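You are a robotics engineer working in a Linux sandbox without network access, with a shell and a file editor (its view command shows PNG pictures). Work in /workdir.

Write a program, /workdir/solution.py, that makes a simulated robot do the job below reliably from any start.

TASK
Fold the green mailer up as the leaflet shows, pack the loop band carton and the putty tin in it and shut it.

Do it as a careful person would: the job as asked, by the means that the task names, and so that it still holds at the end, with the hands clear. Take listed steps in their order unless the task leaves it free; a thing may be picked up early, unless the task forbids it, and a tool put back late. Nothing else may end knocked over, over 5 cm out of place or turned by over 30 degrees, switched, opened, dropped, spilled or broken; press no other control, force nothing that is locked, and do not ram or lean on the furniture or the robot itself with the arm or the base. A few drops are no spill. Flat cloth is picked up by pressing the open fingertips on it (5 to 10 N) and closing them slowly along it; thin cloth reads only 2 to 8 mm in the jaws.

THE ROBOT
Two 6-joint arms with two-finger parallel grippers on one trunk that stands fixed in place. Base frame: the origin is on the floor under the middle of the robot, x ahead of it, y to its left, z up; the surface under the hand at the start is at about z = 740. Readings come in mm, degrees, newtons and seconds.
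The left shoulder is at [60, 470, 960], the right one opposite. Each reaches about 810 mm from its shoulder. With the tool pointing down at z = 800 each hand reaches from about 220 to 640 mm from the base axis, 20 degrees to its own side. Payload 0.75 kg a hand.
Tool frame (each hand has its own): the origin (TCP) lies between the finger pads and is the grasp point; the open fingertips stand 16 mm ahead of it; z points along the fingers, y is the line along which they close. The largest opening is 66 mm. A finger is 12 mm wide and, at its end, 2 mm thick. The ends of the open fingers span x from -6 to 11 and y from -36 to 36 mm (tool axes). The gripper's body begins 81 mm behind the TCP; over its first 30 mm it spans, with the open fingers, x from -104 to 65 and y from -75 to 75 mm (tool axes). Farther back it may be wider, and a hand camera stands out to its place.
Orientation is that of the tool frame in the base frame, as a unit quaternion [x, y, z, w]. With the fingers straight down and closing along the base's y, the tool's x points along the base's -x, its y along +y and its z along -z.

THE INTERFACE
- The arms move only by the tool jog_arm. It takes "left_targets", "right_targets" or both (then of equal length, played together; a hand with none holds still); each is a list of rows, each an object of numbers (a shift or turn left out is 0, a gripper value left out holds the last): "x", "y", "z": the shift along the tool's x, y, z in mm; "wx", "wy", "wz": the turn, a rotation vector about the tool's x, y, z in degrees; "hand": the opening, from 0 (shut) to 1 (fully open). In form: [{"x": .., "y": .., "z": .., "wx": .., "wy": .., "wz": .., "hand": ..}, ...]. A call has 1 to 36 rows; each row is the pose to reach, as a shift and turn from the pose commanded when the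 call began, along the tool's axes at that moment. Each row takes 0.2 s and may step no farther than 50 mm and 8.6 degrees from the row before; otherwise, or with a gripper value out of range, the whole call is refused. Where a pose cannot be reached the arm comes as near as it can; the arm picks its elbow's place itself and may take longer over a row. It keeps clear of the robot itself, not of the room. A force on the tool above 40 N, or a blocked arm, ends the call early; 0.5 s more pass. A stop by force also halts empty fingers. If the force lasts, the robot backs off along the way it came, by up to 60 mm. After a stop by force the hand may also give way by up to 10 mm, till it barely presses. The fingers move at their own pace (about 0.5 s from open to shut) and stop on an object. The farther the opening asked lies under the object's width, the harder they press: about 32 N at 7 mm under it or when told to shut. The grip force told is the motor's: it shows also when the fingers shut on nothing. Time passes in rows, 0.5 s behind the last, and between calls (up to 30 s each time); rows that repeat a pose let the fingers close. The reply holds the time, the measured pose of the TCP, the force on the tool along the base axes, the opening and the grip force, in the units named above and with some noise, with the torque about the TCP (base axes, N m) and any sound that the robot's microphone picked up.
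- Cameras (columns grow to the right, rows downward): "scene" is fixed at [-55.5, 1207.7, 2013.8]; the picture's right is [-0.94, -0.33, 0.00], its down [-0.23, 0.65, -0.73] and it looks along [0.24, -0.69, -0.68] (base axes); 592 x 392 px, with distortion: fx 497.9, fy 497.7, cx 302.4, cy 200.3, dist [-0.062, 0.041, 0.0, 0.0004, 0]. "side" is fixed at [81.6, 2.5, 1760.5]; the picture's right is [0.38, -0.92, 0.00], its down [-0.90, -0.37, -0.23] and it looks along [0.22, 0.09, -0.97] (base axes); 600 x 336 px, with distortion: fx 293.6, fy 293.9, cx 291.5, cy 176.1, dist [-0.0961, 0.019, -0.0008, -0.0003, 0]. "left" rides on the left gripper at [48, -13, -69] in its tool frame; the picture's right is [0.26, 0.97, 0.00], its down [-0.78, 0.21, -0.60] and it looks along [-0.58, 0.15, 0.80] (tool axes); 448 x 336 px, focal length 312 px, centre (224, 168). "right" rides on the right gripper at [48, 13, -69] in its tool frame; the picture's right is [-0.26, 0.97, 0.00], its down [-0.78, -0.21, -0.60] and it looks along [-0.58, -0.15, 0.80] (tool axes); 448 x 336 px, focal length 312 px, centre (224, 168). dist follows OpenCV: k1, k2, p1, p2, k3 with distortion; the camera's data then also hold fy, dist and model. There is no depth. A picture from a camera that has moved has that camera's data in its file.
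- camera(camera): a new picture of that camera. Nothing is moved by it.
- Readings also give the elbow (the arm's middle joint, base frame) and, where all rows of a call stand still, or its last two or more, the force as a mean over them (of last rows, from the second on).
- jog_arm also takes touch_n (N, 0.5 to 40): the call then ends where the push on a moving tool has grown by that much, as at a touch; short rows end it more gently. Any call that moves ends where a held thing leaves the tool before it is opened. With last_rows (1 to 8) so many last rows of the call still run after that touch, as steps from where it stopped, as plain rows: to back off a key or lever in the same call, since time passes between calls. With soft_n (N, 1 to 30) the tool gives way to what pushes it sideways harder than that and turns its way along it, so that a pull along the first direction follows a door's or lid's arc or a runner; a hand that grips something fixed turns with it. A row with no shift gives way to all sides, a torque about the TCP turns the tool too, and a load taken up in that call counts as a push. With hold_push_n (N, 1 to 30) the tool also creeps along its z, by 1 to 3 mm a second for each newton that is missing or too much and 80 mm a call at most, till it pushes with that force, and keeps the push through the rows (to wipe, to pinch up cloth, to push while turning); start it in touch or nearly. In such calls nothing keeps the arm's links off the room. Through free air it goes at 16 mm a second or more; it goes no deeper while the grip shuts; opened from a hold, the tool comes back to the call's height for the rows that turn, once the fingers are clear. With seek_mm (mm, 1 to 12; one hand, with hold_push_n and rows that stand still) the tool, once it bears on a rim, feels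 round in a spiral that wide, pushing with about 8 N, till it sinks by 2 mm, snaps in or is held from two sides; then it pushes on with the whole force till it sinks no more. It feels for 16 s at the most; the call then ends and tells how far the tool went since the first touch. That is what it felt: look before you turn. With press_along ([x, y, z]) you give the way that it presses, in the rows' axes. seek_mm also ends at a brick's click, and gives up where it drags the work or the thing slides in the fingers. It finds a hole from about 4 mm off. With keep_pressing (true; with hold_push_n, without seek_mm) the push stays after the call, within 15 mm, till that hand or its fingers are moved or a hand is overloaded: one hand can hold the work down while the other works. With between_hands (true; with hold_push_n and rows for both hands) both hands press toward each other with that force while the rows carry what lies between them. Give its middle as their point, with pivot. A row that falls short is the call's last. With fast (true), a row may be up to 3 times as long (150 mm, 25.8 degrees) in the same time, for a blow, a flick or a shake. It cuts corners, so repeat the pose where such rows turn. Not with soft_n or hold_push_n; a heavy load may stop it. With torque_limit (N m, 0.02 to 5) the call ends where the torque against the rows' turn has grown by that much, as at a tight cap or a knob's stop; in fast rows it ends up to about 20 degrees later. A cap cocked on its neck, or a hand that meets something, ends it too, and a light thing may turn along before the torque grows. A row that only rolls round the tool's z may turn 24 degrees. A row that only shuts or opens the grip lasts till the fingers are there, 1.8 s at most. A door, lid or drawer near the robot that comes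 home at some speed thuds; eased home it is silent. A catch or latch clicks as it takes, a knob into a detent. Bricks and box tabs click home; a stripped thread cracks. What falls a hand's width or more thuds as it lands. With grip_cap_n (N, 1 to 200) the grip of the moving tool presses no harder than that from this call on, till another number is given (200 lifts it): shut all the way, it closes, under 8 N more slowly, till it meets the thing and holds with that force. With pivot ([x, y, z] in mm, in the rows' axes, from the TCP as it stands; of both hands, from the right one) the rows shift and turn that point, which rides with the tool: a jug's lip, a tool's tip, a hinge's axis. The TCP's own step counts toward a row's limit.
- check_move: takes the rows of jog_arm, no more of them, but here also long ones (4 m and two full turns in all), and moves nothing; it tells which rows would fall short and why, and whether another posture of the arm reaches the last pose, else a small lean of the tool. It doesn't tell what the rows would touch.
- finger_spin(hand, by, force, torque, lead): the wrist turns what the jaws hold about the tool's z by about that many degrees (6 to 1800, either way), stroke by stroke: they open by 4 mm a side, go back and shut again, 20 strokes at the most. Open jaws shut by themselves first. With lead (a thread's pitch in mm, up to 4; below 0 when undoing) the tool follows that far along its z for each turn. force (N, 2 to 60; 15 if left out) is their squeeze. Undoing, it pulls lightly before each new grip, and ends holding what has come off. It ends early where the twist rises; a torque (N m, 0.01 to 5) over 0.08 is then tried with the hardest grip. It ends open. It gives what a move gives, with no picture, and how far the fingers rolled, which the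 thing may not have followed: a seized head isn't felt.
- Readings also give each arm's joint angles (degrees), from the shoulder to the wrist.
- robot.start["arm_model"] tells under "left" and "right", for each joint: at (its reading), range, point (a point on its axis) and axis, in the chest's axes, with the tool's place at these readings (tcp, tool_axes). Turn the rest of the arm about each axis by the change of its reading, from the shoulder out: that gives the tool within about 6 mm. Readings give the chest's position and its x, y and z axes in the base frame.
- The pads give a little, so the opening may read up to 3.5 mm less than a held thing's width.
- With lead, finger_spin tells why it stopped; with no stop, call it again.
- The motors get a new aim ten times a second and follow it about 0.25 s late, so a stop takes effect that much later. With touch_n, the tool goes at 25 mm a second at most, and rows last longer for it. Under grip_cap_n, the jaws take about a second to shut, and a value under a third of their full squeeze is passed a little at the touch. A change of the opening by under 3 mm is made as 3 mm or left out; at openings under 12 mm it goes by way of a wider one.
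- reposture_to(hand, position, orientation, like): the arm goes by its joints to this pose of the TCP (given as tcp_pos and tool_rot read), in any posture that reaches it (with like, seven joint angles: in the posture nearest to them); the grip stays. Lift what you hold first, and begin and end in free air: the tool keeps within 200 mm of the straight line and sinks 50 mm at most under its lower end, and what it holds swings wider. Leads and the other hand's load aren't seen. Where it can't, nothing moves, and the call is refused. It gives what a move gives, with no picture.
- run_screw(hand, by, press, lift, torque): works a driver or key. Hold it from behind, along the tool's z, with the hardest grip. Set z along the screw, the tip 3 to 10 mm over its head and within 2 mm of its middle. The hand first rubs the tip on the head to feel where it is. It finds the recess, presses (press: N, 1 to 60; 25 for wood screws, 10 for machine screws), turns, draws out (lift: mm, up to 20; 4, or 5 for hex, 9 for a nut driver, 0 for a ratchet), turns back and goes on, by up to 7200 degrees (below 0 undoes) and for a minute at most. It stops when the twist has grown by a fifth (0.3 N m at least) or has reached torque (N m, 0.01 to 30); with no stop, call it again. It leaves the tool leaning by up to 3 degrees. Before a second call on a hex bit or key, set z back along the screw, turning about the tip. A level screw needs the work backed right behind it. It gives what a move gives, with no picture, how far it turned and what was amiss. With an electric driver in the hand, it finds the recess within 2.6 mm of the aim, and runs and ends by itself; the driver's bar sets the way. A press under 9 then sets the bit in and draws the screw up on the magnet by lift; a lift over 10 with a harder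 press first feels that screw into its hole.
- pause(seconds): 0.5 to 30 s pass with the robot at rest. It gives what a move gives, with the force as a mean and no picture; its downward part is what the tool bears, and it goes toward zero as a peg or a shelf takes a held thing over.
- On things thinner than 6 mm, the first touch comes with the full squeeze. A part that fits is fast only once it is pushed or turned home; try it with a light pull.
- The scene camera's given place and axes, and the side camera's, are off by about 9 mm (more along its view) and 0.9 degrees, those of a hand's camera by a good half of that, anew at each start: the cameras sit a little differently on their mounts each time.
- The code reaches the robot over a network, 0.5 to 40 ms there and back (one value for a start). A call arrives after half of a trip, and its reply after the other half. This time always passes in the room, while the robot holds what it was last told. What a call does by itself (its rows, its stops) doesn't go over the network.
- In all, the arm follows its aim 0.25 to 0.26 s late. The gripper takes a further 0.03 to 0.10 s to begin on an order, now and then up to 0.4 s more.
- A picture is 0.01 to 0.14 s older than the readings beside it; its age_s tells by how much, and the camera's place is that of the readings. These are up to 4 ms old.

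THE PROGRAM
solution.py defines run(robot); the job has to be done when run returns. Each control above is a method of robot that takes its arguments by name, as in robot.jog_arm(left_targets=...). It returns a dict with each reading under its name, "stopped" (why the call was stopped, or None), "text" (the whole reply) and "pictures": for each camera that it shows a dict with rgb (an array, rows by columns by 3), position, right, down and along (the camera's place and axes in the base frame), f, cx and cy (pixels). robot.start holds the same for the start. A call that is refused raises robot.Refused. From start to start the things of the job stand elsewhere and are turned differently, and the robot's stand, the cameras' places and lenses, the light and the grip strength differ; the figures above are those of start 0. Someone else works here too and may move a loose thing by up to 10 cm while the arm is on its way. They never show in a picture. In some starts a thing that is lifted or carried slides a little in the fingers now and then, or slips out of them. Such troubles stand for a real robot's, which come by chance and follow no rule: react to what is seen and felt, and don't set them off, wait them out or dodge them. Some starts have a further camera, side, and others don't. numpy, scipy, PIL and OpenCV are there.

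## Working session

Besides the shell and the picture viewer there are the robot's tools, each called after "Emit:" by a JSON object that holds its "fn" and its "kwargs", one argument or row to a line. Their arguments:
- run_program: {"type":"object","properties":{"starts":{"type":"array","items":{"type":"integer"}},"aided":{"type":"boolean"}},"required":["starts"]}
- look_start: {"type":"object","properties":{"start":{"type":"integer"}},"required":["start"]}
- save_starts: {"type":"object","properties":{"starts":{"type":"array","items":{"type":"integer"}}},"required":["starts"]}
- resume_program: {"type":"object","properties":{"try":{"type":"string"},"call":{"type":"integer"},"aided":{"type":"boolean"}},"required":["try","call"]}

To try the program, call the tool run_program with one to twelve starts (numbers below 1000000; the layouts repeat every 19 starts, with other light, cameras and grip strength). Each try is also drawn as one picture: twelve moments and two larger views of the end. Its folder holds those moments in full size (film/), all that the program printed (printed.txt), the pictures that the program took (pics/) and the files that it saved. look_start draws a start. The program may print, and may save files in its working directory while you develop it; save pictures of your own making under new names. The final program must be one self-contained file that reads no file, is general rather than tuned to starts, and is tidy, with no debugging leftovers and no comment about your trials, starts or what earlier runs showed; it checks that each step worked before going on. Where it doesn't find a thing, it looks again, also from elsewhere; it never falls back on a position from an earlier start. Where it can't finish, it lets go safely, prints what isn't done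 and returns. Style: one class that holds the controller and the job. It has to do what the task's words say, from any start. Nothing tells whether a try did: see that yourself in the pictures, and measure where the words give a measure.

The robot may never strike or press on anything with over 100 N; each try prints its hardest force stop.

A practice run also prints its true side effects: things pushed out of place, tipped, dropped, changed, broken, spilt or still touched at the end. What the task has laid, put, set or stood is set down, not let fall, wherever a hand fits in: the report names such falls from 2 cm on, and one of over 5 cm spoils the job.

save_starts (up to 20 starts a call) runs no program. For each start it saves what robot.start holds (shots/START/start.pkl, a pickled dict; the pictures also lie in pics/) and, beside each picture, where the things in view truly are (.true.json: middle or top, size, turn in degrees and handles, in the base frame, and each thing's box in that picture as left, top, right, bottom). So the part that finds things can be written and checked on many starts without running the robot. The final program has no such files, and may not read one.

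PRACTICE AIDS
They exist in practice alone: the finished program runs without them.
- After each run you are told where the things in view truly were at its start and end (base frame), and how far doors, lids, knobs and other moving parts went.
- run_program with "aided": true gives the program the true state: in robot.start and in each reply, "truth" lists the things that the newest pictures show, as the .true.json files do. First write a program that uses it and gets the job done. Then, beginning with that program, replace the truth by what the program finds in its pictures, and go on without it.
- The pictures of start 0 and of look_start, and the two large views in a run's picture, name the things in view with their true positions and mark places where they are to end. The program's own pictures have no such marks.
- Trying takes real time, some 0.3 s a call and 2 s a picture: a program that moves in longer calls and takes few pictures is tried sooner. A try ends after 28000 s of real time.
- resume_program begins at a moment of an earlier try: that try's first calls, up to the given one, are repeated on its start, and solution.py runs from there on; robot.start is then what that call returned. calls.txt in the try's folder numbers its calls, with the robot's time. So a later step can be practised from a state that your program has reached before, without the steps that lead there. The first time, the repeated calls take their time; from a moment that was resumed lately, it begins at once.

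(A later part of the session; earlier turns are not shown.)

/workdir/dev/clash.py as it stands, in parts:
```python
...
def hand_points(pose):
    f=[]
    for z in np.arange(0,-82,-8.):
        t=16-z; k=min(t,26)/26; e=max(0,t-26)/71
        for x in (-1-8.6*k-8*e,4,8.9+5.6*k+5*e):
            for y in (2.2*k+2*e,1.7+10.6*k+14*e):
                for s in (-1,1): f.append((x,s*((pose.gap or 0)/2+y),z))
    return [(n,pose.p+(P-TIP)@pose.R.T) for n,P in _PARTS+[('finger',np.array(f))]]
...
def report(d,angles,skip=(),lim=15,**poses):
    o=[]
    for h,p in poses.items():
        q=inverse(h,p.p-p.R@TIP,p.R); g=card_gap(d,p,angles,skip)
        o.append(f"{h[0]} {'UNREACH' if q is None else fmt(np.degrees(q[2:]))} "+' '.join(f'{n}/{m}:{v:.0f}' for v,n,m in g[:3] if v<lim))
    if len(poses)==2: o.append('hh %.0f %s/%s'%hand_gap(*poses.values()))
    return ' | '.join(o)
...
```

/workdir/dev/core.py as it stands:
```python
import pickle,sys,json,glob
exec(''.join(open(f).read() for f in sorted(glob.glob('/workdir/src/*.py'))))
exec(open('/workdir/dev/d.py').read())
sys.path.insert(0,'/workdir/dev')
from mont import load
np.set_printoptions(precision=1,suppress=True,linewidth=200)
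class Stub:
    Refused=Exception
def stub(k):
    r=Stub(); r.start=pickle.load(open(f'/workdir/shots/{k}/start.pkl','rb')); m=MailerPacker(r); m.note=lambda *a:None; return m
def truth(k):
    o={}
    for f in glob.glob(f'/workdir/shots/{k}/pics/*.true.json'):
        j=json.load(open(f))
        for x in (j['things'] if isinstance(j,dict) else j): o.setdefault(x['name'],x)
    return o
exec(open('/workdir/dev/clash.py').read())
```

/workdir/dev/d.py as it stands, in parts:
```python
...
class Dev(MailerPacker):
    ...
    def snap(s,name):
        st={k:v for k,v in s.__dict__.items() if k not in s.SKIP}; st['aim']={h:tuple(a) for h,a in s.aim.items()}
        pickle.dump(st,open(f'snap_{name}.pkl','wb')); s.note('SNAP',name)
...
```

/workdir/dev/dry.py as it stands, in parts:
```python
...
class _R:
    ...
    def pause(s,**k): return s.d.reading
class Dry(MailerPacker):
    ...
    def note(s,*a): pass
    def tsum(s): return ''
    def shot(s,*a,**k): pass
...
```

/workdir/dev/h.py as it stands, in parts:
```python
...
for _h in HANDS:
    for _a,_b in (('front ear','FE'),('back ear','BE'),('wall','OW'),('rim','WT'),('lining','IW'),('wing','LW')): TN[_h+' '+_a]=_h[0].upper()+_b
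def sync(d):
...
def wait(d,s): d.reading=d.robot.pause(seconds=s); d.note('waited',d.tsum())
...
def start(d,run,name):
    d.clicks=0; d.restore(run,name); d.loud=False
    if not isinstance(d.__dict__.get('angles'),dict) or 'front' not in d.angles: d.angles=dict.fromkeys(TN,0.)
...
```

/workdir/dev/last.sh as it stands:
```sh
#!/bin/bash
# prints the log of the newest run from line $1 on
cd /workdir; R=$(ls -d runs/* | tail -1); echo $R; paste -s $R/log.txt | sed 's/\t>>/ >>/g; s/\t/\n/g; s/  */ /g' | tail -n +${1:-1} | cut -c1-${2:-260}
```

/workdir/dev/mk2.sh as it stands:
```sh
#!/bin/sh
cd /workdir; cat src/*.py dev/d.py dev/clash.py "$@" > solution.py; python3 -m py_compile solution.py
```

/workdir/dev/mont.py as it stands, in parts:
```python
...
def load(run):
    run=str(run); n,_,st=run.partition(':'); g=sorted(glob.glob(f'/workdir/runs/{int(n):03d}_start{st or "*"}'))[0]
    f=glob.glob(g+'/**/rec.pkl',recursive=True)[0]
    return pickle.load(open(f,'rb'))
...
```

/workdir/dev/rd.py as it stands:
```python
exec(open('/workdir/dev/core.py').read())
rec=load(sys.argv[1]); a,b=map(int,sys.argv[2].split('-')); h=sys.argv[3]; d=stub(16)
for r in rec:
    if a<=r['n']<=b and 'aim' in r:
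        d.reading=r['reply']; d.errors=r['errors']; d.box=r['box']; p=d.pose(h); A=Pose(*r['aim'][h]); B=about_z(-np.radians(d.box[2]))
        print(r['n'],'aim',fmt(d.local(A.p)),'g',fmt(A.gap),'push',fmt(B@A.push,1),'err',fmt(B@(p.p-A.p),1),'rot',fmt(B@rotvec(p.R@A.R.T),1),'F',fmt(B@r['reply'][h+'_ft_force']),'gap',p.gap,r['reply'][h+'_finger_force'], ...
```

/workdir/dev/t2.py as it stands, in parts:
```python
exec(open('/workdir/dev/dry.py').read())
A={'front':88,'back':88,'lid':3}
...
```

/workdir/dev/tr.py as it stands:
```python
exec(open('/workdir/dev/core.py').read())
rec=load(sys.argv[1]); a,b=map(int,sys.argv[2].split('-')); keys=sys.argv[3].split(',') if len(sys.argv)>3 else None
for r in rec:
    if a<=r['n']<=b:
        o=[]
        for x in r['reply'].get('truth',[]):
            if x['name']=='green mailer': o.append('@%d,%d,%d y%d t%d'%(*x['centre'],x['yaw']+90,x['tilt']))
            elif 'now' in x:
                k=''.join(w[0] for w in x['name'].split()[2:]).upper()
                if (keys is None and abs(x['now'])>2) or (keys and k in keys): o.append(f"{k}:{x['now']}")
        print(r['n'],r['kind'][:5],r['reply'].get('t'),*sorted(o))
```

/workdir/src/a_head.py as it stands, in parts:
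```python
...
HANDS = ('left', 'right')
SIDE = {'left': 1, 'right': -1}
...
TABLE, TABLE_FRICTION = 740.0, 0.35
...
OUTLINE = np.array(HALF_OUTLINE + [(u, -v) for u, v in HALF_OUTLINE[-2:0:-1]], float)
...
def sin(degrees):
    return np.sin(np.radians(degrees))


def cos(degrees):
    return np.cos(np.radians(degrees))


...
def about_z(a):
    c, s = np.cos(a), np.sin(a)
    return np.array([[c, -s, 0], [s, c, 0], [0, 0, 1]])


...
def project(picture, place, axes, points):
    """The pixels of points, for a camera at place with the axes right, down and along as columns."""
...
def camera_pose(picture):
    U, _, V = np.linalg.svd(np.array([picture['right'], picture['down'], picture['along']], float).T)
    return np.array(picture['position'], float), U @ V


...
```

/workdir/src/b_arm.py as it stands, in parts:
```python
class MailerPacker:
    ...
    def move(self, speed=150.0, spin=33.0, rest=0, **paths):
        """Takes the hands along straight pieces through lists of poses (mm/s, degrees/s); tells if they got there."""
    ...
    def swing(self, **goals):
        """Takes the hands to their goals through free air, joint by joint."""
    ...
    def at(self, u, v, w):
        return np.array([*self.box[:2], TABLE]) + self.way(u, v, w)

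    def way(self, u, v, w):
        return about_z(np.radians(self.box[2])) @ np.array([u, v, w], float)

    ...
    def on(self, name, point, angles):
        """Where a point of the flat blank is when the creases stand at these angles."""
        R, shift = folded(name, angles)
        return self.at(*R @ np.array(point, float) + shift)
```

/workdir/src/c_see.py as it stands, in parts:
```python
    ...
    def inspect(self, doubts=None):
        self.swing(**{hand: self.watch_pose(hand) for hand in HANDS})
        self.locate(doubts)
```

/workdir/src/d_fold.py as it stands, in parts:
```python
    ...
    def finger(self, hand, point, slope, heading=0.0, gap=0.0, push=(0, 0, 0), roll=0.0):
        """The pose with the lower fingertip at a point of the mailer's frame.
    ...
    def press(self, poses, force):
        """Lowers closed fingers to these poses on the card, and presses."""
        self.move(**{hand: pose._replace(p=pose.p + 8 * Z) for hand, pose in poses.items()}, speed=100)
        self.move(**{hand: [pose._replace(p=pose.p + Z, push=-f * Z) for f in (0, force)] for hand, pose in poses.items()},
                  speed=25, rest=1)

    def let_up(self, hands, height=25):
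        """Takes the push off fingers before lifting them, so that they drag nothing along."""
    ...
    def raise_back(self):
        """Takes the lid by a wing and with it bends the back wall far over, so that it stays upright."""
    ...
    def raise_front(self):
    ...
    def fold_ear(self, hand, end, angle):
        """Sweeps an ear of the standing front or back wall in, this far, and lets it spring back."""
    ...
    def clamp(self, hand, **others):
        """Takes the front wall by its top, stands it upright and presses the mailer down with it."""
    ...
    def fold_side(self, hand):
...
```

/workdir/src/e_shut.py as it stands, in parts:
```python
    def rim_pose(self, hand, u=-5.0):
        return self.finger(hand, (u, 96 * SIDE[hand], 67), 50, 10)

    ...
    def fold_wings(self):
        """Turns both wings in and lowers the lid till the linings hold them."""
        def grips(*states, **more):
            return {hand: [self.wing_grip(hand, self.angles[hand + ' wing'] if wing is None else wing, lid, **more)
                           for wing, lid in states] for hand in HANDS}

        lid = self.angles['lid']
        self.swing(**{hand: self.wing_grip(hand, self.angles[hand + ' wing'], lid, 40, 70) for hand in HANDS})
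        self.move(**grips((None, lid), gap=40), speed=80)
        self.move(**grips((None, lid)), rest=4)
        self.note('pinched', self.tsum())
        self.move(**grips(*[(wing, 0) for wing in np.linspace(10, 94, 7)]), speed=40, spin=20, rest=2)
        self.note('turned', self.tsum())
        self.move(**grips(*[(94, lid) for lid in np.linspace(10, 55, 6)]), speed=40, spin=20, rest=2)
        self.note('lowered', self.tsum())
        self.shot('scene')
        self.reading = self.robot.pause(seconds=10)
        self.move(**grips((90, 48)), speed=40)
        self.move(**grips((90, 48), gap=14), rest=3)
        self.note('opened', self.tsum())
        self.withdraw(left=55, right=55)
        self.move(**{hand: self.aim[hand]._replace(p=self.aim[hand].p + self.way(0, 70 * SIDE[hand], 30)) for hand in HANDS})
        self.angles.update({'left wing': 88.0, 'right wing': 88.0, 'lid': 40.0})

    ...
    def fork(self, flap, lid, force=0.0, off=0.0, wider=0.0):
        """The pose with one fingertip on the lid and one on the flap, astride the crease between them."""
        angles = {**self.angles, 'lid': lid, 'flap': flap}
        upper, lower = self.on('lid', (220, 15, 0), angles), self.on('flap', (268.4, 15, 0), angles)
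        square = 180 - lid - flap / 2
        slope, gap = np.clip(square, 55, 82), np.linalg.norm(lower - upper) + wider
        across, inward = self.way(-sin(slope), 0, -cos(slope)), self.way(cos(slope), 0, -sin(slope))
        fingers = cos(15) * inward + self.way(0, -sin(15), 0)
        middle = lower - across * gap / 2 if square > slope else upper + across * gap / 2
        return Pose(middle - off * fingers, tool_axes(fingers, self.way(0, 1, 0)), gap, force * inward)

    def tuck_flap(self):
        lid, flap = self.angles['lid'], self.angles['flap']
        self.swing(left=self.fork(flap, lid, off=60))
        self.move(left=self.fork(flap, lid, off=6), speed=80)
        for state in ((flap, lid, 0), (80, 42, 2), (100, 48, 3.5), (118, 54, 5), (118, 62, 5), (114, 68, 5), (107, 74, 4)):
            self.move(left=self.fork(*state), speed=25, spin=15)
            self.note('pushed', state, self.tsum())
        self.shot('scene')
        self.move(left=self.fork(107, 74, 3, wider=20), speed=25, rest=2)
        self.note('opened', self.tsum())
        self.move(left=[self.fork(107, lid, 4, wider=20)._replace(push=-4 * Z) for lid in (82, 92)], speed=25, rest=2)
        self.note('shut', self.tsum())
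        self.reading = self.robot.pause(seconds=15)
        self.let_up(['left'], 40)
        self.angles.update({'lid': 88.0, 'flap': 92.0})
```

View /workdir/dev/a.png

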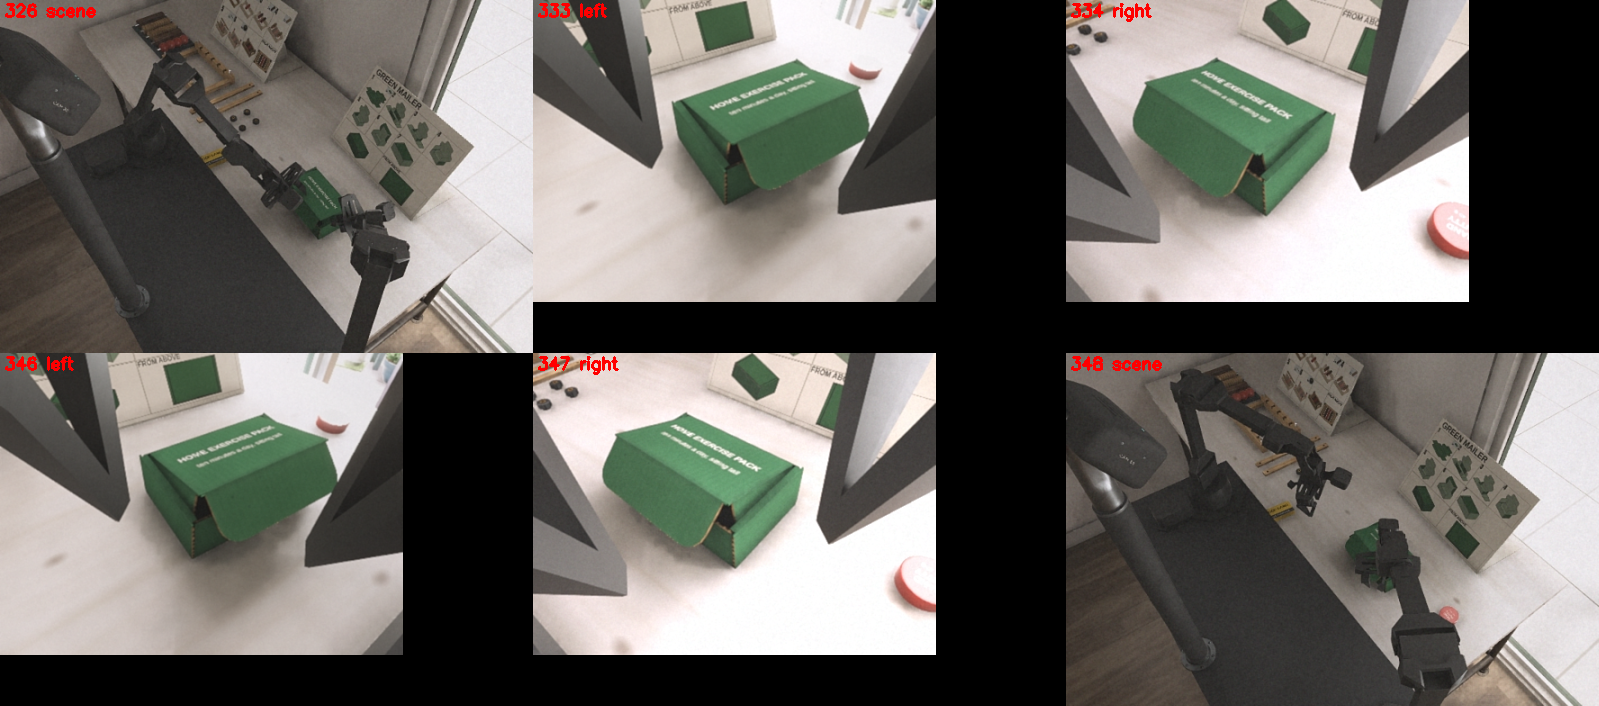

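```bash
cd /workdir; python3 - <<'EOF'
s=open('src/e_shut.py').read()
s=s.replace("self.on('lid', (220, 15, 0), angles), self.on('flap', (268.4, 15, 0), angles)","self.on('lid', (214, -30, 0), angles), self.on('flap', (279, -30, 0), angles)")
s=s.replace("cos(15) * inward + self.way(0, -sin(15), 0)","cos(22) * inward + self.way(0, -sin(22), 0)")
i=s.index('    def tuck_flap')
s=s[:i]+'''    def tuck_flap(self):
        lid, flap = self.angles['lid'], self.angles['flap']
        held = self.aim['right']._replace(push=-22 * Z)
        self.swing(left=self.fork(flap, lid, off=60))
        self.move(left=self.fork(flap, lid, off=6), right=held, speed=80)
        for state in ((flap, lid, 0), (80, 40, 2), (100, 45, 4), (120, 50, 6), (120, 58, 6), (116, 64, 5), (110, 69, 4)):
            pose = self.fork(*state)
            self.move(left=pose, right=held._replace(push=held.push - pose.push * [1, 1, 0]), speed=25, spin=15)
            self.note('pushed', state, self.pose('left').p - pose.p, self.tsum())
        self.shot('scene')
        self.move(left=self.fork(110, 69, 3, wider=20), right=held, speed=25, rest=2)
        self.note('opened', self.tsum())
        pose = self.aim['left']
        self.move(left=[pose._replace(p=pose.p + self.on('lid', (214, 0, 0), {**self.angles, 'lid': lid})
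                                      - self.on('lid', (214, 0, 0), {**self.angles, 'lid': 69}), push=-4 * Z)
                        for lid in (80, 91)], speed=25, rest=2)
        self.note('shut', self.tsum())
        self.reading = self.robot.pause(seconds=15)
        self.let_up(['left'], 40)
        self.angles.update({'lid': 88.0, 'flap': 92.0})
'''
s=s.replace("self.finger(hand, (u, 96 * SIDE[hand], 67), 50, 10)","self.finger(hand, (u, 94.5 * SIDE[hand], 67), 50, 10)")
open('src/e_shut.py','w').write(s)
EOF
cat > /tmp/t.py <<'EOF'
exec(open('/workdir/dev/dry.py').read())
A={'front':88,'back':91,'lid':36,'flap':56,'left wing':88,'right wing':88}
for h in HANDS: A.update({h+' '+k:90 for k in('wall','rim','lining','front ear','back ear')})
d=Dry((399,5,0),A)
for st in ((56,36,0,60),(56,36),(120,50),(110,69),(110,69,0,0,20)): print(report(d,{**d.angles,'flap':st[0],'lid':st[1]},left=d.fork(*st),right=d.rim_pose('right')), d.fork(*st).R[:,2], d.fork(*st).gap)
d.aim['right']=d.rim_pose('right'); d.tuck_flap()
EOF
python3 /tmp/t.py
cat > dev/e34.py <<'EOF'
def main(d):
    start(d,'050_start16','flap')
    d.tuck_flap(); d.note('tucked',d.tsum()); d.let_up(['right'],50); d.inspect({'lid':10}); d.snap('shut')
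    wait(d,30); wait(d,30); d.shot('scene')
EOF
sh dev/mk2.sh dev/h.py dev/e34.py
```

```text
l 71,8,60,-40  | r 109,70,27,-12 finger/right wing:7 finger/right wall:13 finger/right rim:14 | hh 102 finger/rail [ 0.1 -0.4 -0.9] 58.83965249936341
l 69,8,54,-40 finger/flap:11 | r 109,70,27,-12 finger/right wing:7 finger/right wall:13 finger/right rim:14 | hh 68 finger/rail [ 0.1 -0.4 -0.9] 58.83965249936341
l 83,-8,35,-29 finger/lid:7 finger/flap:9 | r 109,70,27,-12 finger/right wing:7 finger/right wall:13 finger/right rim:14 | hh 58 housing/rail [ 0.3 -0.4 -0.9] 35.32343349305052
l 93,-49,25,9 finger/lid:8 finger/flap:10 | r 109,70,27,-12 finger/right wing:8 finger/lid:11 finger/right wall:13 | hh 65 housing/cam [ 0.5 -0.4 -0.8] 39.9181684454475
l 94,-52,25,13 finger/lid:8 | r 109,70,27,-12 finger/right wing:8 finger/lid:11 finger/right wall:13 | hh 64 housing/cam [ 0.5 -0.4 -0.8] 59.9181684454475
tuck_flap:1121 l cam/flap 5 (0.8)
tuck_flap:1121 l cam/flap 0 (0.5)
tuck_flap:1121 l cam/flap 0 (0.0)
tuck_flap:1121 l cam/flap 0 (0.0)
tuck_flap:1121 l cam/flap 0 (0.0)
tuck_flap:1124 l cam/flap 0 (0.5)
tuck_flap:1127 l cam/flap 0 (0.0); l rail/flap 0 (0.4)
tuck_flap:1132 l rail/flap 0 (0.0); l cam/flap 0 (0.8)
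```

Emit:
{"fn": "resume_program", "kwargs": {
  "try": "050_start16",
  "call": 316,
  "aided": true
}}

```text
start 16: the program ran to its end; ended at 789 s after 25 calls; force stops 1, the hardest at 40 N; side effects: none; picture: runs/052_start16/film.png
truly, at the start (base frame, mm): green mailer middle [311.0, -11.0, 741.0], turned -88.0 degrees; loop band carton middle [234.0, 358.0, 749.0], turned -5.0 degrees; green mailer inside top [315.0, -11.0, 743.0], turned -88.0 degrees; putty tin middle [430.0, -255.0, 749.0], turned 87.0 degrees; green mailer right outer wall middle [314.0, -141.0, 741.0], turned to 0.0 degrees (shut 90.0, open 0.0); green mailer right back ear middle [406.0, -131.0, 741.0], turned to 0.0 degrees (shut 90.0, open 0.0); green mailer right wall top middle [315.0, -176.0, 741.0], turned to 0.0 degrees (shut 90.0, open 0.0); green mailer back wall middle [404.0, -8.0, 741.0], turned to -0.0 degrees (shut 90.0, open 0.0); green mailer right inner wall middle [316.0, -210.0, 741.0], turned to 0.0 degrees (shut 90.0, open 0.0); green mailer right front ear middle [222.0, -136.0, 741.0], turned to -0.0 degrees (shut 90.0, open 0.0); green mailer front wall middle [218.0, -13.0, 741.0], turned to 0.0 degrees (shut 90.0, open 0.0); green mailer left outer wall middle [307.0, 119.0, 741.0], turned to 0.0 degrees (shut 90.0, open 0.0); green mailer left wall top middle [306.0, 154.0, 741.0], turned to 0.0 degrees (shut 90.0, open 0.0); green mailer left back ear middle [399.0, 114.0, 741.0], turned to 0.0 degrees (shut 90.0, open 0.0); green mailer left inner wall middle [305.0, 188.0, 741.0], turned to 0.0 degrees (shut 90.0, open 0.0); green mailer right lid wing middle [499.0, -116.0, 741.0], turned to 0.0 degrees (shut 90.0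, open 0.0)
truly, at the end (base frame, mm): green mailer middle [399.0, 0.0, 741.0], turned -91.0 degrees; loop band carton middle [234.0, 358.0, 749.0], turned -5.0 degrees; putty tin middle [432.0, -265.0, 749.0], turned 86.0 degrees; green mailer left wall top middle [401.0, 95.0, 805.0], turned to 77.7 degrees (shut 90.0, open 0.0); green mailer right wall top middle [397.0, -95.0, 805.0], turned to 86.4 degrees (shut 90.0, open 0.0); green mailer left lid wing middle [396.0, 88.0, 803.0], turned to 88.5 degrees (shut 90.0, open 0.0); green mailer right lid wing middle [392.0, -87.0, 803.0], turned to 88.5 degrees (shut 90.0, open 0.0); green mailer tuck flap middle [344.0, 2.0, 816.0], turned to 102.9 degrees (shut 90.0, open 0.0); green mailer left outer wall middle [401.0, 99.0, 773.0], turned to 89.7 degrees (shut 90.0, open 0.0); green mailer left inner wall middle [401.0, 92.0, 775.0], turned to 101.5 degrees (shut 90.0, open 0.0); green mailer right outer wall middle [397.0, -98.0, 773.0], turned to 89.6 degrees (shut 90.0, open 0.0); green mailer right inner wall middle [397.0, -91.0, 774.0], turned to 92.9 degrees (shut 90.0, open 0.0); green mailer lid middle [403.0, 0.0, 824.0], turned to 69.9 degrees (shut 90.0, open 0.0); green mailer front wall middle [338.0, 2.0, 773.0], turned to 89.9 degrees (shut 90.0, open 0.0); green mailer back wall middle [460.0, -1.0, 773.0], turned to 90.8 degrees (shut 90.0, open 0.0); thumb nut middle [400.0, 425.0, 747.0], turned 180.0 degrees
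truly, parts that move: green mailer right outer wall turns from 90 (shut) to 0 (open) degrees: 0 at the start, 0 to 90 on the way, 89.6 at the end; green mailer right back ear turns from 90 (shut) to 0 (open) degrees: 0 at the start, 0 to 0 on the way, 0 at the end; green mailer right wall top turns from 90 (shut) to 0 (open) degrees: 0 at the start, 0 to 86.6 on the way, 86.4 at the end; green mailer back wall turns from 90 (shut) to 0 (open) degrees: -0 at the start, -0 to 91.2 on the way, 90.8 at the end; green mailer right inner wall turns from 90 (shut) to 0 (open) degrees: 0 at the start, 0 to 92.9 on the way, 92.9 at the end; green mailer right front ear turns from 90 (shut) to 0 (open) degrees: -0 at the start, -0 to -0 on the way, -0 at the end; green mailer front wall turns from 90 (shut) to 0 (open) degrees: 0 at the start, 0 to 91 on the way, 89.9 at the end; green mailer left outer wall turns from 90 (shut) to 0 (open) degrees: 0 at the start, 0 to 89.7 on the way, 89.7 at the end
```

```bash
cd /workdir; bash dev/last.sh 1 170; python3 dev/mont.py 52 c=4 s=0.8
```

```text
runs/052_start16
319 pushed 55.46,35.88,0 1.34,0.41,0.98 @394,3,742 y0 t0 BW:91.2 L:35.7 LIW:101.6 LLW:86.7 LWT:77.6 RLW:86.5 TF:61.3
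320 pushed 80,40,2 -0.18,-1.01,0.86 @394,3,742 y0 t0 BW:91.2 L:42.2 LIW:101.6 LLW:87.7 LWT:77.6 RLW:87.6 TF:78
321 pushed 100,45,4 -4.73,-1.32,-1.35 @394,3,741 y-1 t0 BW:91.2 L:51 LIW:101.6 LLW:88.1 LWT:77.6 RLW:88 TF:92.4
324 l -27,-30,115 e -6.7,-3.7,-0.7 F 3,-7,0 g34 | r -5,-95,68 e 2.1,-1.4,-1.0 F 1,1,-2 g0 stopped in row 4 (left hand): the held thing left the tool; the commanded pose i
325 pushed 120,50,6 -5.05,-3.48,-0.28 @397,2,741 y-1 t0 BW:90.9 L:55.7 LIW:101.6 LLW:88.2 LWT:77.6 RLW:88.2 TF:102.1
326 pushed 120,58,6 -3.89,-2.86,-0.28 @397,2,741 y-1 t0 BW:90.9 L:62.8 LIW:101.6 LLW:88.4 LWT:77.6 RLW:88.4 TF:103.5
327 pushed 116,64,5 -1.29,-1.59,-0.49 @397,2,741 y-1 t0 BW:90.9 L:67.4 LIW:101.6 LLW:88.5 LWT:77.6 RLW:88.5 TF:102.2
328 pushed 110,69,4 1.91,-0.26,0.55 @398,1,741 y-1 t0 BW:90.9 L:71.1 LIW:101.5 LLW:88.6 LWT:77.7 RLW:88.6 TF:103
330 opened @398,1,741 y-1 t0 BW:90.8 L:70.7 LIW:101.5 LLW:88.6 LWT:77.7 RLW:88.6 TF:100.4
332 l -55,-30,45 e 22.2,0.2,40.6 F -2,1,-1 g57 stopped in row 9 (left hand): the force on the tool passed its limit at 40 N (the readings are from after the @398,0,741 y-
332 shut @398,0,741 y-1 t0 BW:90.8 L:70.5 LIW:101.5 LLW:88.6 LWT:77.7 RLW:88.8 TF:103.1
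334 tucked @399,0,741 y-1 t0 BW:90.8 L:69.9 LIW:101.5 LLW:88.5 LWT:77.7 RLW:88.5 TF:102.9
338 LOC 404.85,2.63,-1.12 vs 399.00,0.00,-1.00 share 0.72 FW=89.3~0.3(89.9) BW=92.1~0.3(90.8) L=84.4~1.2(69.9) TF=92.1~4.0(102.9) LFE=89.5~4.0(89.6) LBE=90.0~4.0(None) LO
338 SNAP shut
339 waited @399,0,741 y-1 t0 BW:90.8 L:69.9 LIW:101.5 LLW:88.5 LWT:77.7 RLW:88.5 TF:102.9
340 waited @399,0,741 y-1 t0 BW:90.8 L:69.9 LIW:101.5 LLW:88.5 LWT:77.7 RLW:88.5 TF:102.9
(314, 1896, 3)
```

View /workdir/dev/a.png

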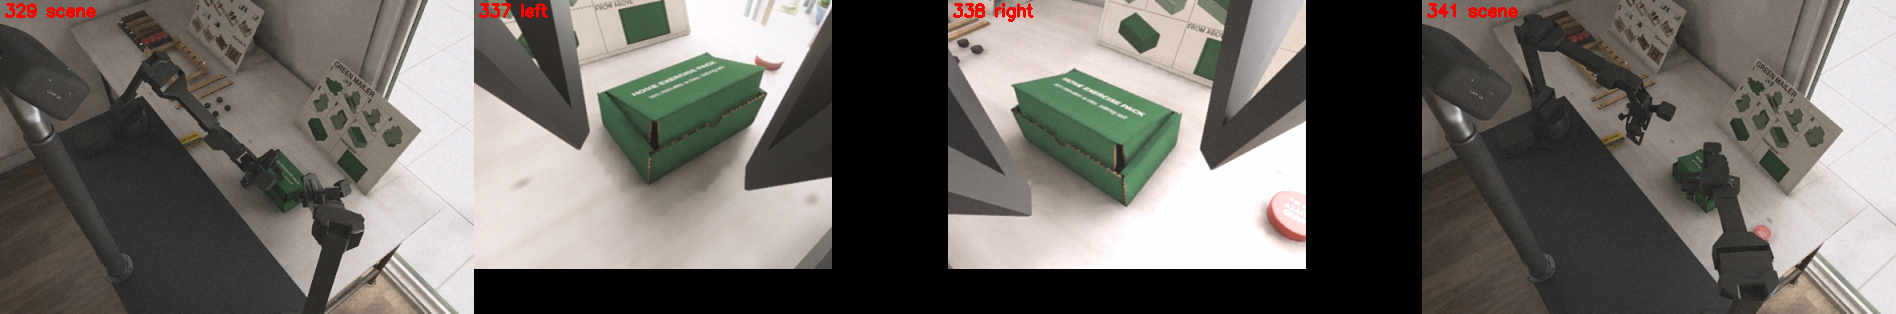

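```bash
cd /workdir; python3 - <<'EOF'
exec(open('/workdir/dev/core.py').read())
rec=load(52)
for r in rec:
    if r['reply'].get('stopped') or (r['kind']=='jog_arm' and 'stopped' in r['reply']['text']):
        print(r['n'],r['kind'],[l for l in r['reply']['text'].split('\n') if not l.startswith(('right_','chest','truth','left_j','left_e','left joints','right joints'))])
EOF
python3 dev/rd.py 52 328-332 left; python3 dev/tr.py 52 328-334 L,TF,FW
```

```text
322 jog_arm ['t: 694.4', 'left_tcp_pos: [361.2, -20.3, 867.6]', 'left_tool_rot: [0.699, 0.675, -0.038, 0.234]', 'left_ft_force: [-0.5, 0.8, 2.2]', 'left_wrist_torque: [-0.04, 0.06, -0.01]', 'left_gripper_width: 34.0', 'left_finger_force: 1.4', 'stopped in row 4 (left hand): the held thing left the tool; the commanded pose is now the measured one']
331 jog_arm ['t: 704.1', 'left_tcp_pos: [364.6, -11.4, 835.4]', 'left_tool_rot: [0.677, 0.647, 0.081, 0.342]', 'left_ft_force: [-1.5, 3.0, 0.9]', 'left_wrist_torque: [-0.19, 0.11, -0.24]', 'left_gripper_width: 59.2', 'left_finger_force: 0.1', 'stops so far: 1, the hardest at 40 N', 'stopped in row 9 (left hand): the force on the tool passed its limit at 40 N (the readings are from after the stop); the commanded pose is now the measured one']
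328 aim -41,-30,84 g 40 push 2.2,0.0,-3.3 err 1.9,-0.2,0.6 rot -0.4,-0.2,0.2 F 0,-4,6 gap 39.1 4.0  []
330 aim -50,-30,78 g 60 push 1.7,0.0,-2.5 err 13.3,2.2,5.4 rot -0.5,-0.4,1.1 F 3,-4,8 gap 59.0 0.1  []
332 aim -32,-29,85 g 60 push 0.0,0.0,0.0 err -0.4,-0.4,0.2 rot 0.0,0.1,-0.0 F -2,1,-1 gap 56.7 0.3  []
328 jog_a 700.6 @398,1,741 y-1 t0 FW:88.4 L:71.1 TF:103.0
329 cam None @398,1,741 y-1 t0 FW:88.4 L:71.1 TF:103.0
330 jog_a 702.0 @398,1,741 y-1 t0 FW:87.1 L:70.7 TF:100.4
331 jog_a 704.1 @398,0,741 y-1 t0 FW:91.0 L:70.5 TF:103.6
332 repos 705.4 @398,0,741 y-1 t0 FW:90.4 L:70.5 TF:103.1
333 pause 720.9 @399,0,741 y-1 t0 FW:90.0 L:70.3 TF:102.9
334 jog_a 722.6 @399,0,741 y-1 t0 FW:89.9 L:69.9 TF:102.9
```

```bash
cd /workdir; python3 - <<'EOF'
s=open('src/e_shut.py').read()
s=s.replace("gap, force * inward)","gap,\n                    self.way(force * sin(lid), 0, -force * cos(lid)))")
s=s.replace("((flap, lid, 0), (80, 40, 2), (100, 45, 4), (120, 50, 6), (120, 58, 6), (116, 64, 5), (110, 69, 4))","((flap, lid, 0), (80, 40, 2), (100, 45, 4), (120, 50, 5), (120, 57, 4.5), (115, 65, 3.5))")
s=s.replace("self.fork(110, 69, 3, wider=20)","self.fork(115, 65, 0, wider=22)").replace("'lid': 69}","'lid': 65}").replace("for lid in (80, 91)]","for lid in (70, 80, 91)]")
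open('src/e_shut.py','w').write(s)
EOF
sh dev/mk2.sh dev/h.py dev/e34.py
```

```text
(no output)
```

Emit:
{"fn": "resume_program", "kwargs": {
  "try": "050_start16",
  "call": 316,
  "aided": true
}}

```text
start 16: the program ran to its end; ended at 785 s after 20 calls; force stops 0; side effects: none; picture: runs/053_start16/film.png
truly, at the start (base frame, mm): green mailer middle [311.0, -11.0, 741.0], turned -88.0 degrees; loop band carton middle [234.0, 358.0, 749.0], turned -5.0 degrees; green mailer inside top [315.0, -11.0, 743.0], turned -88.0 degrees; putty tin middle [430.0, -255.0, 749.0], turned 87.0 degrees; green mailer right outer wall middle [314.0, -141.0, 741.0], turned to 0.0 degrees (shut 90.0, open 0.0); green mailer right back ear middle [406.0, -131.0, 741.0], turned to 0.0 degrees (shut 90.0, open 0.0); green mailer right wall top middle [315.0, -176.0, 741.0], turned to 0.0 degrees (shut 90.0, open 0.0); green mailer back wall middle [404.0, -8.0, 741.0], turned to -0.0 degrees (shut 90.0, open 0.0); green mailer right inner wall middle [316.0, -210.0, 741.0], turned to 0.0 degrees (shut 90.0, open 0.0); green mailer right front ear middle [222.0, -136.0, 741.0], turned to -0.0 degrees (shut 90.0, open 0.0); green mailer front wall middle [218.0, -13.0, 741.0], turned to 0.0 degrees (shut 90.0, open 0.0); green mailer left outer wall middle [307.0, 119.0, 741.0], turned to 0.0 degrees (shut 90.0, open 0.0); green mailer left wall top middle [306.0, 154.0, 741.0], turned to 0.0 degrees (shut 90.0, open 0.0); green mailer left back ear middle [399.0, 114.0, 741.0], turned to 0.0 degrees (shut 90.0, open 0.0); green mailer left inner wall middle [305.0, 188.0, 741.0], turned to 0.0 degrees (shut 90.0, open 0.0); green mailer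 right lid wing middle [499.0, -116.0, 741.0], turned to 0.0 degrees (shut 90.0, open 0.0)
truly, at the end (base frame, mm): green mailer middle [394.0, 3.0, 741.0], turned -91.0 degrees; loop band carton middle [234.0, 358.0, 749.0], turned -5.0 degrees; putty tin middle [432.0, -265.0, 749.0], turned 86.0 degrees; green mailer right wall top middle [393.0, -93.0, 805.0], turned to 86.6 degrees (shut 90.0, open 0.0); green mailer left wall top middle [395.0, 98.0, 805.0], turned to 77.9 degrees (shut 90.0, open 0.0); green mailer right front ear middle [358.0, -92.0, 772.0], turned to 89.5 degrees (shut 90.0, open 0.0); green mailer left front ear middle [360.0, 98.0, 772.0], turned to 89.5 degrees (shut 90.0, open 0.0); green mailer right lid wing middle [393.0, -85.0, 779.0], turned to 89.0 degrees (shut 90.0, open 0.0); green mailer left lid wing middle [395.0, 90.0, 779.0], turned to 89.0 degrees (shut 90.0, open 0.0); green mailer right outer wall middle [393.0, -96.0, 773.0], turned to 89.6 degrees (shut 90.0, open 0.0); green mailer left outer wall middle [395.0, 101.0, 773.0], turned to 89.7 degrees (shut 90.0, open 0.0); green mailer right inner wall middle [393.0, -89.0, 774.0], turned to 92.8 degrees (shut 90.0, open 0.0); green mailer left inner wall middle [395.0, 94.0, 775.0], turned to 101.4 degrees (shut 90.0, open 0.0); green mailer front wall middle [332.0, 3.0, 773.0], turned to 88.4 degrees (shut 90.0, open 0.0); green mailer tuck flap middle [335.0, 3.0, 772.0], turned to 88.5 degrees (shut 90.0, open 0.0); green mailer lid middle [394.0, 2.0, 802.0], turned to 91.0 degrees (shut 90.0, open 0.0)
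truly, parts that move: green mailer right outer wall turns from 90 (shut) to 0 (open) degrees: 0 at the start, 0 to 89.6 on the way, 89.6 at the end; green mailer right back ear turns from 90 (shut) to 0 (open) degrees: 0 at the start, 0 to 0 on the way, 0 at the end; green mailer right wall top turns from 90 (shut) to 0 (open) degrees: 0 at the start, 0 to 86.6 on the way, 86.6 at the end; green mailer back wall turns from 90 (shut) to 0 (open) degrees: -0 at the start, -0 to 91.2 on the way, 91.2 at the end; green mailer right inner wall turns from 90 (shut) to 0 (open) degrees: 0 at the start, 0 to 92.8 on the way, 92.8 at the end; green mailer right front ear turns from 90 (shut) to 0 (open) degrees: -0 at the start, -0 to 89.5 on the way, 89.5 at the end; green mailer front wall turns from 90 (shut) to 0 (open) degrees: 0 at the start, 0 to 88.4 on the way, 88.4 at the end; green mailer left outer wall turns from 90 (shut) to 0 (open) degrees: 0 at the start, 0 to 89.7 on the way, 89.7 at the end
```

```bash
cd /workdir; bash dev/last.sh 1 170; python3 dev/mont.py 53 cam=left,right c=4 s=1
```

```text
runs/053_start16
319 pushed 55.46,35.88,0 1.21,0.20,1.41 @394,3,742 y0 t0 BW:91.2 L:35.7 LIW:101.6 LLW:86.7 LWT:77.6 RLW:86.5 TF:60.7
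320 pushed 80,40,2 1.11,-0.31,1.33 @394,3,742 y0 t0 BW:91.2 L:40.7 LIW:101.6 LLW:87.6 LWT:77.6 RLW:87.5 TF:82.1
321 pushed 100,45,4 1.26,-0.89,4.18 @394,3,742 y-1 t0 BW:91.1 L:45.8 LIW:101.6 LLW:87.9 LWT:77.6 RLW:87.9 TF:98.5
322 pushed 120,50,5 1.84,-0.73,4.45 @394,3,741 y-1 t0 BW:91.1 L:49.9 LIW:101.6 LLW:88 LWT:77.6 RLW:88 TF:115
323 pushed 120,57,4.50 4.04,-0.88,5.78 @394,3,741 y-1 t0 BW:91 L:54.8 LIW:101.6 LLW:88.2 LWT:77.6 RLW:88.1 TF:118.3
324 pushed 115,65,3.50 4.21,-0.45,4.74 @394,3,741 y-1 t0 BW:91 L:63 LIW:101.6 LLW:88.4 LWT:77.6 RLW:88.4 TF:115.6
326 opened @394,3,742 y-1 t0 BW:91.1 L:62.1 LIW:101.6 LLW:88.4 LWT:77.6 RLW:88.3 TF:102.7
327 shut @394,3,741 y-1 t0 BW:91.2 L:91 LIW:101.4 LLW:89 LWT:77.9 RLW:89 TF:88.6
329 tucked @394,2,742 y-1 t0 BW:91.2 L:91 LIW:101.4 LLW:89 LWT:77.9 RLW:89 TF:88.5
333 LOC 400.12,7.83,-0.69 vs 394.00,3.00,-1.00 share 0.81 FW=87.5~0.3(88.4) BW=92.7~0.3(91.2) L=86.7~0.6(91.0) TF=92.0~4.0(88.5) LFE=89.6~4.0(89.5) LBE=90.0~4.0(None) LOW
333 SNAP shut
334 waited @394,3,741 y-1 t0 L:91 LIW:101.4 LLW:89 LWT:77.9 RLW:89 TF:88.5
335 waited @394,3,741 y-1 t0 L:91 LIW:101.4 LLW:89 LWT:77.9 RLW:89 TF:88.5
(336, 896, 3)
```

View /workdir/dev/a.png

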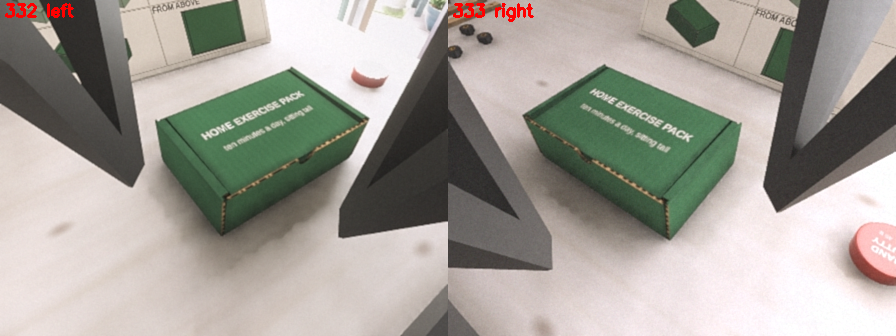

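```bash
cd /workdir
python3 - <<'EOF'
s=open('/workdir/src/e_shut.py').read()
s=s.replace("(120, 50, 5), (120, 57, 4.5), (115, 65, 3.5))","(120, 50, 4.5), (120, 58, 3.5), (114, 66.5, 2.5))").replace("self.fork(115, 65, 0, wider=22)","self.fork(114, 66.5, 0, wider=22)").replace("'lid': 65}","'lid': 66.5}").replace("(279, -30, 0)","(276, -30, 0)")
open('/workdir/src/e_shut.py','w').write(s)
exec(open('/workdir/dev/core.py').read())
rows=[]
for k in range(19):
    st=pickle.load(open(f'/workdir/shots/{k}/start.pkl','rb')); t=truth(k); col=[]
    o=[]
    for n in('loop band carton','putty tin'):
        x=t.get(n); o.append(f"{n[:4]} {x['centre'][:2] if x else None} y{x['yaw'] if x else 0} {x['size'] if x and k==0 else ''}")
        for c in('scene','side'):
            im=np.zeros((80,80,3),np.uint8)
            if c in st['pictures'] and x:
                p=st['pictures'][c]; px=project(p,*camera_pose(p),np.array(x['centre'],float))
                im=cv2.resize(cv2.getRectSubPix(np.ascontiguousarray(p['rgb']),(50,50),tuple(map(float,px))),(80,80),interpolation=cv2.INTER_CUBIC)
            col.append(im)
    m=t['green mailer']; print(k,m['centre'][:2],m['yaw']+90,*o,list(st['pictures'])[3:] )
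    rows.append(np.vstack(col))
cv2.imwrite('/workdir/dev/a.png',np.hstack(rows)[:,:,::-1])
EOF
```

```text
0 [348.0, 68.0] -17.0 loop [416.0, 370.0] y153.0 [100.0, 50.0, 19.0] putt [296.0, -256.0] y154.0 [56.0, 56.0, 19.0] ['side']
1 [303.0, 65.0] -12.0 loop [302.0, 439.0] y100.0  putt [421.0, -266.0] y132.0  ['side']
2 [350.0, 25.0] -34.0 loop [395.0, 333.0] y117.0  putt [337.0, -236.0] y-42.0  ['side']
3 [319.0, 31.0] 20.0 loop [475.0, 318.0] y-75.0  putt [238.0, -265.0] y-142.0  ['side']
4 [273.0, 41.0] 2.0 loop [268.0, 416.0] y51.0  putt [453.0, -277.0] y-178.0  ['side']
5 [325.0, 42.0] -34.0 loop [378.0, 310.0] y173.0  putt [369.0, -231.0] y46.0  ['side']
6 [314.0, 20.0] -24.0 loop [304.0, 412.0] y12.0  putt [384.0, -285.0] y-138.0  ['side']
7 [256.0, 30.0] 24.0 loop [318.0, 348.0] y154.0  putt [349.0, -255.0] y149.0  ['side']
8 [327.0, 32.0] 26.0 loop [442.0, 305.0] y152.0  putt [386.0, -280.0] y50.0  ['side']
9 [272.0, -114.0] -6.0 loop [332.0, 306.0] y-82.0  putt [398.0, -368.0] y-52.0  ['side']
10 [308.0, -12.0] 14.0 loop [435.0, 308.0] y94.0  putt [603.0, -268.0] y78.0  ['side']
11 [296.0, -4.0] 2.0 loop [330.0, 305.0] y8.0  putt [463.0, -272.0] y-71.0  ['side']
12 [305.0, -42.0] -15.0 loop [244.0, 296.0] y-20.0  putt [368.0, -322.0] y-139.0  ['side']
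13 [306.0, 11.0] 16.0 loop [222.0, 337.0] y-33.0  putt [533.0, -242.0] y-162.0  ['side']
14 [281.0, 88.0] -19.0 loop [303.0, 402.0] y-133.0  putt [317.0, -344.0] y56.0  ['side']
15 [256.0, 21.0] -19.0 loop [217.0, 363.0] y-98.0  putt [345.0, -275.0] y-106.0  ['side']
16 [311.0, -11.0] 2.0 loop [234.0, 358.0] y-5.0  putt [430.0, -255.0] y87.0  ['side']
17 [337.0, 22.0] -39.0 loop [335.0, 343.0] y-140.0  putt [423.0, -277.0] y-29.0  ['side']
18 [324.0, -86.0] 12.0 loop [348.0, 343.0] y99.0  putt [562.0, -261.0] y-169.0  ['side']
```

View /workdir/dev/a.png

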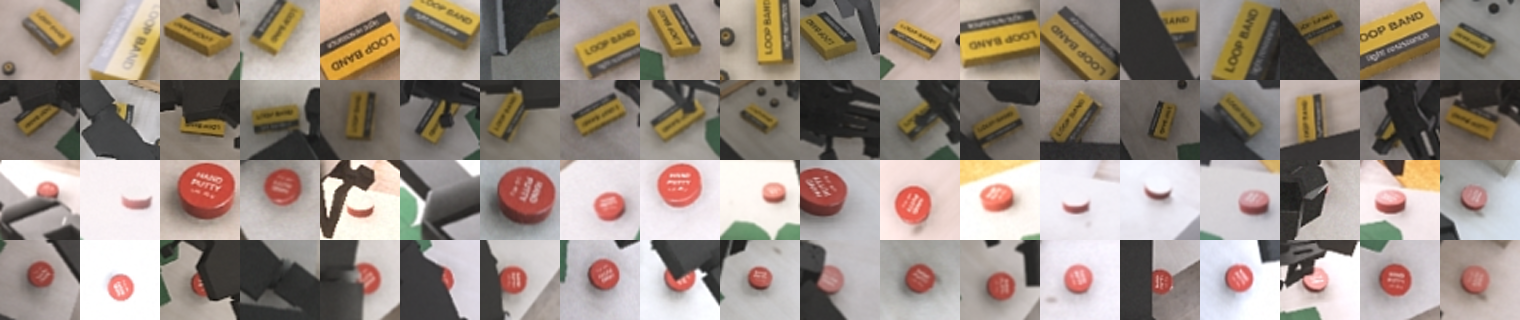

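```bash
cd /workdir; cat > /tmp/t.py <<'EOF'
exec(open('/workdir/dev/dry.py').read())
H=np.full((110,70),200.)
def play(s,plan):
    for h,rows in plan.items():
        for r in rows:
            s.aim[h]=r[0]
            P=np.vstack([p for n,p in hand_points(r[0])]+[r[0].p+r[0].R[:,1]*g*r[0].gap/2 for g in(-1,1)])
            i=np.clip(((P[:,1]+550)/10).astype(int),0,109); j=np.clip((P[:,0]/10).astype(int),0,69); np.minimum.at(H,(i,j),P[:,2]-TABLE)
    return 0
Dry.play=play; Dry.clicks=0
d=Dry((300,20,8)); d.raise_back(); d.inspect(); d.raise_front(); d.inspect(); d.clamp('right')
for h in HANDS:
    for e in('front','back'): d.angles[f'{h} {e} ear']=-20; d.fold_ear(h,e,145)
    d.fold_side(h)
im=cv2.applyColorMap(np.uint8(np.clip(H,0,60)*4.25),cv2.COLORMAP_HOT); im=cv2.resize(im.transpose(1,0,2)[::-1,::-1].copy(),None,fx=10,fy=10,interpolation=cv2.INTER_NEAREST)
px=lambda x,y:(int(550-y),int(700-x))
for b in((300,20,8),(410,0,0),(390,0,0)): cv2.polylines(im,[np.int32([px(*p) for p in OUTLINE@about_z(np.radians(b[2]))[:2,:2].T+b[:2]])],True,(0,160,0))
for k in range(19):
    for n,x in truth(k).items():
        if n=='putty tin': cv2.circle(im,px(*x['centre'][:2]),28,(255,0,0))
        elif n=='loop band carton': cv2.polylines(im,[np.int32([px(*p) for p in np.array([(50,25),(50,-25),(-50,-25),(-50,25)])@about_z(np.radians(x['yaw']))[:2,:2].T+x['centre'][:2]])],True,(255,120,0))
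    for f in glob.glob(f'/workdir/shots/{k}/pics/*.true.json'):
        j=json.load(open(f))
        for x in (j['things'] if isinstance(j,dict) else j):
            if not x['name'].startswith(('green','putty','loop')) and 'centre' in x: cv2.circle(im,px(*x['centre'][:2]),4,(90,90,90),-1)
for y in range(-500,501,100): cv2.putText(im,str(y),px(5,y+15),0,0.45,(0,0,0))
for x in range(100,700,100): cv2.putText(im,str(x),px(x,545),0,0.45,(0,0,0))
cv2.imwrite('/workdir/dev/a.png',im)
EOF
python3 /tmp/t.py
```

```text
(no output)
```

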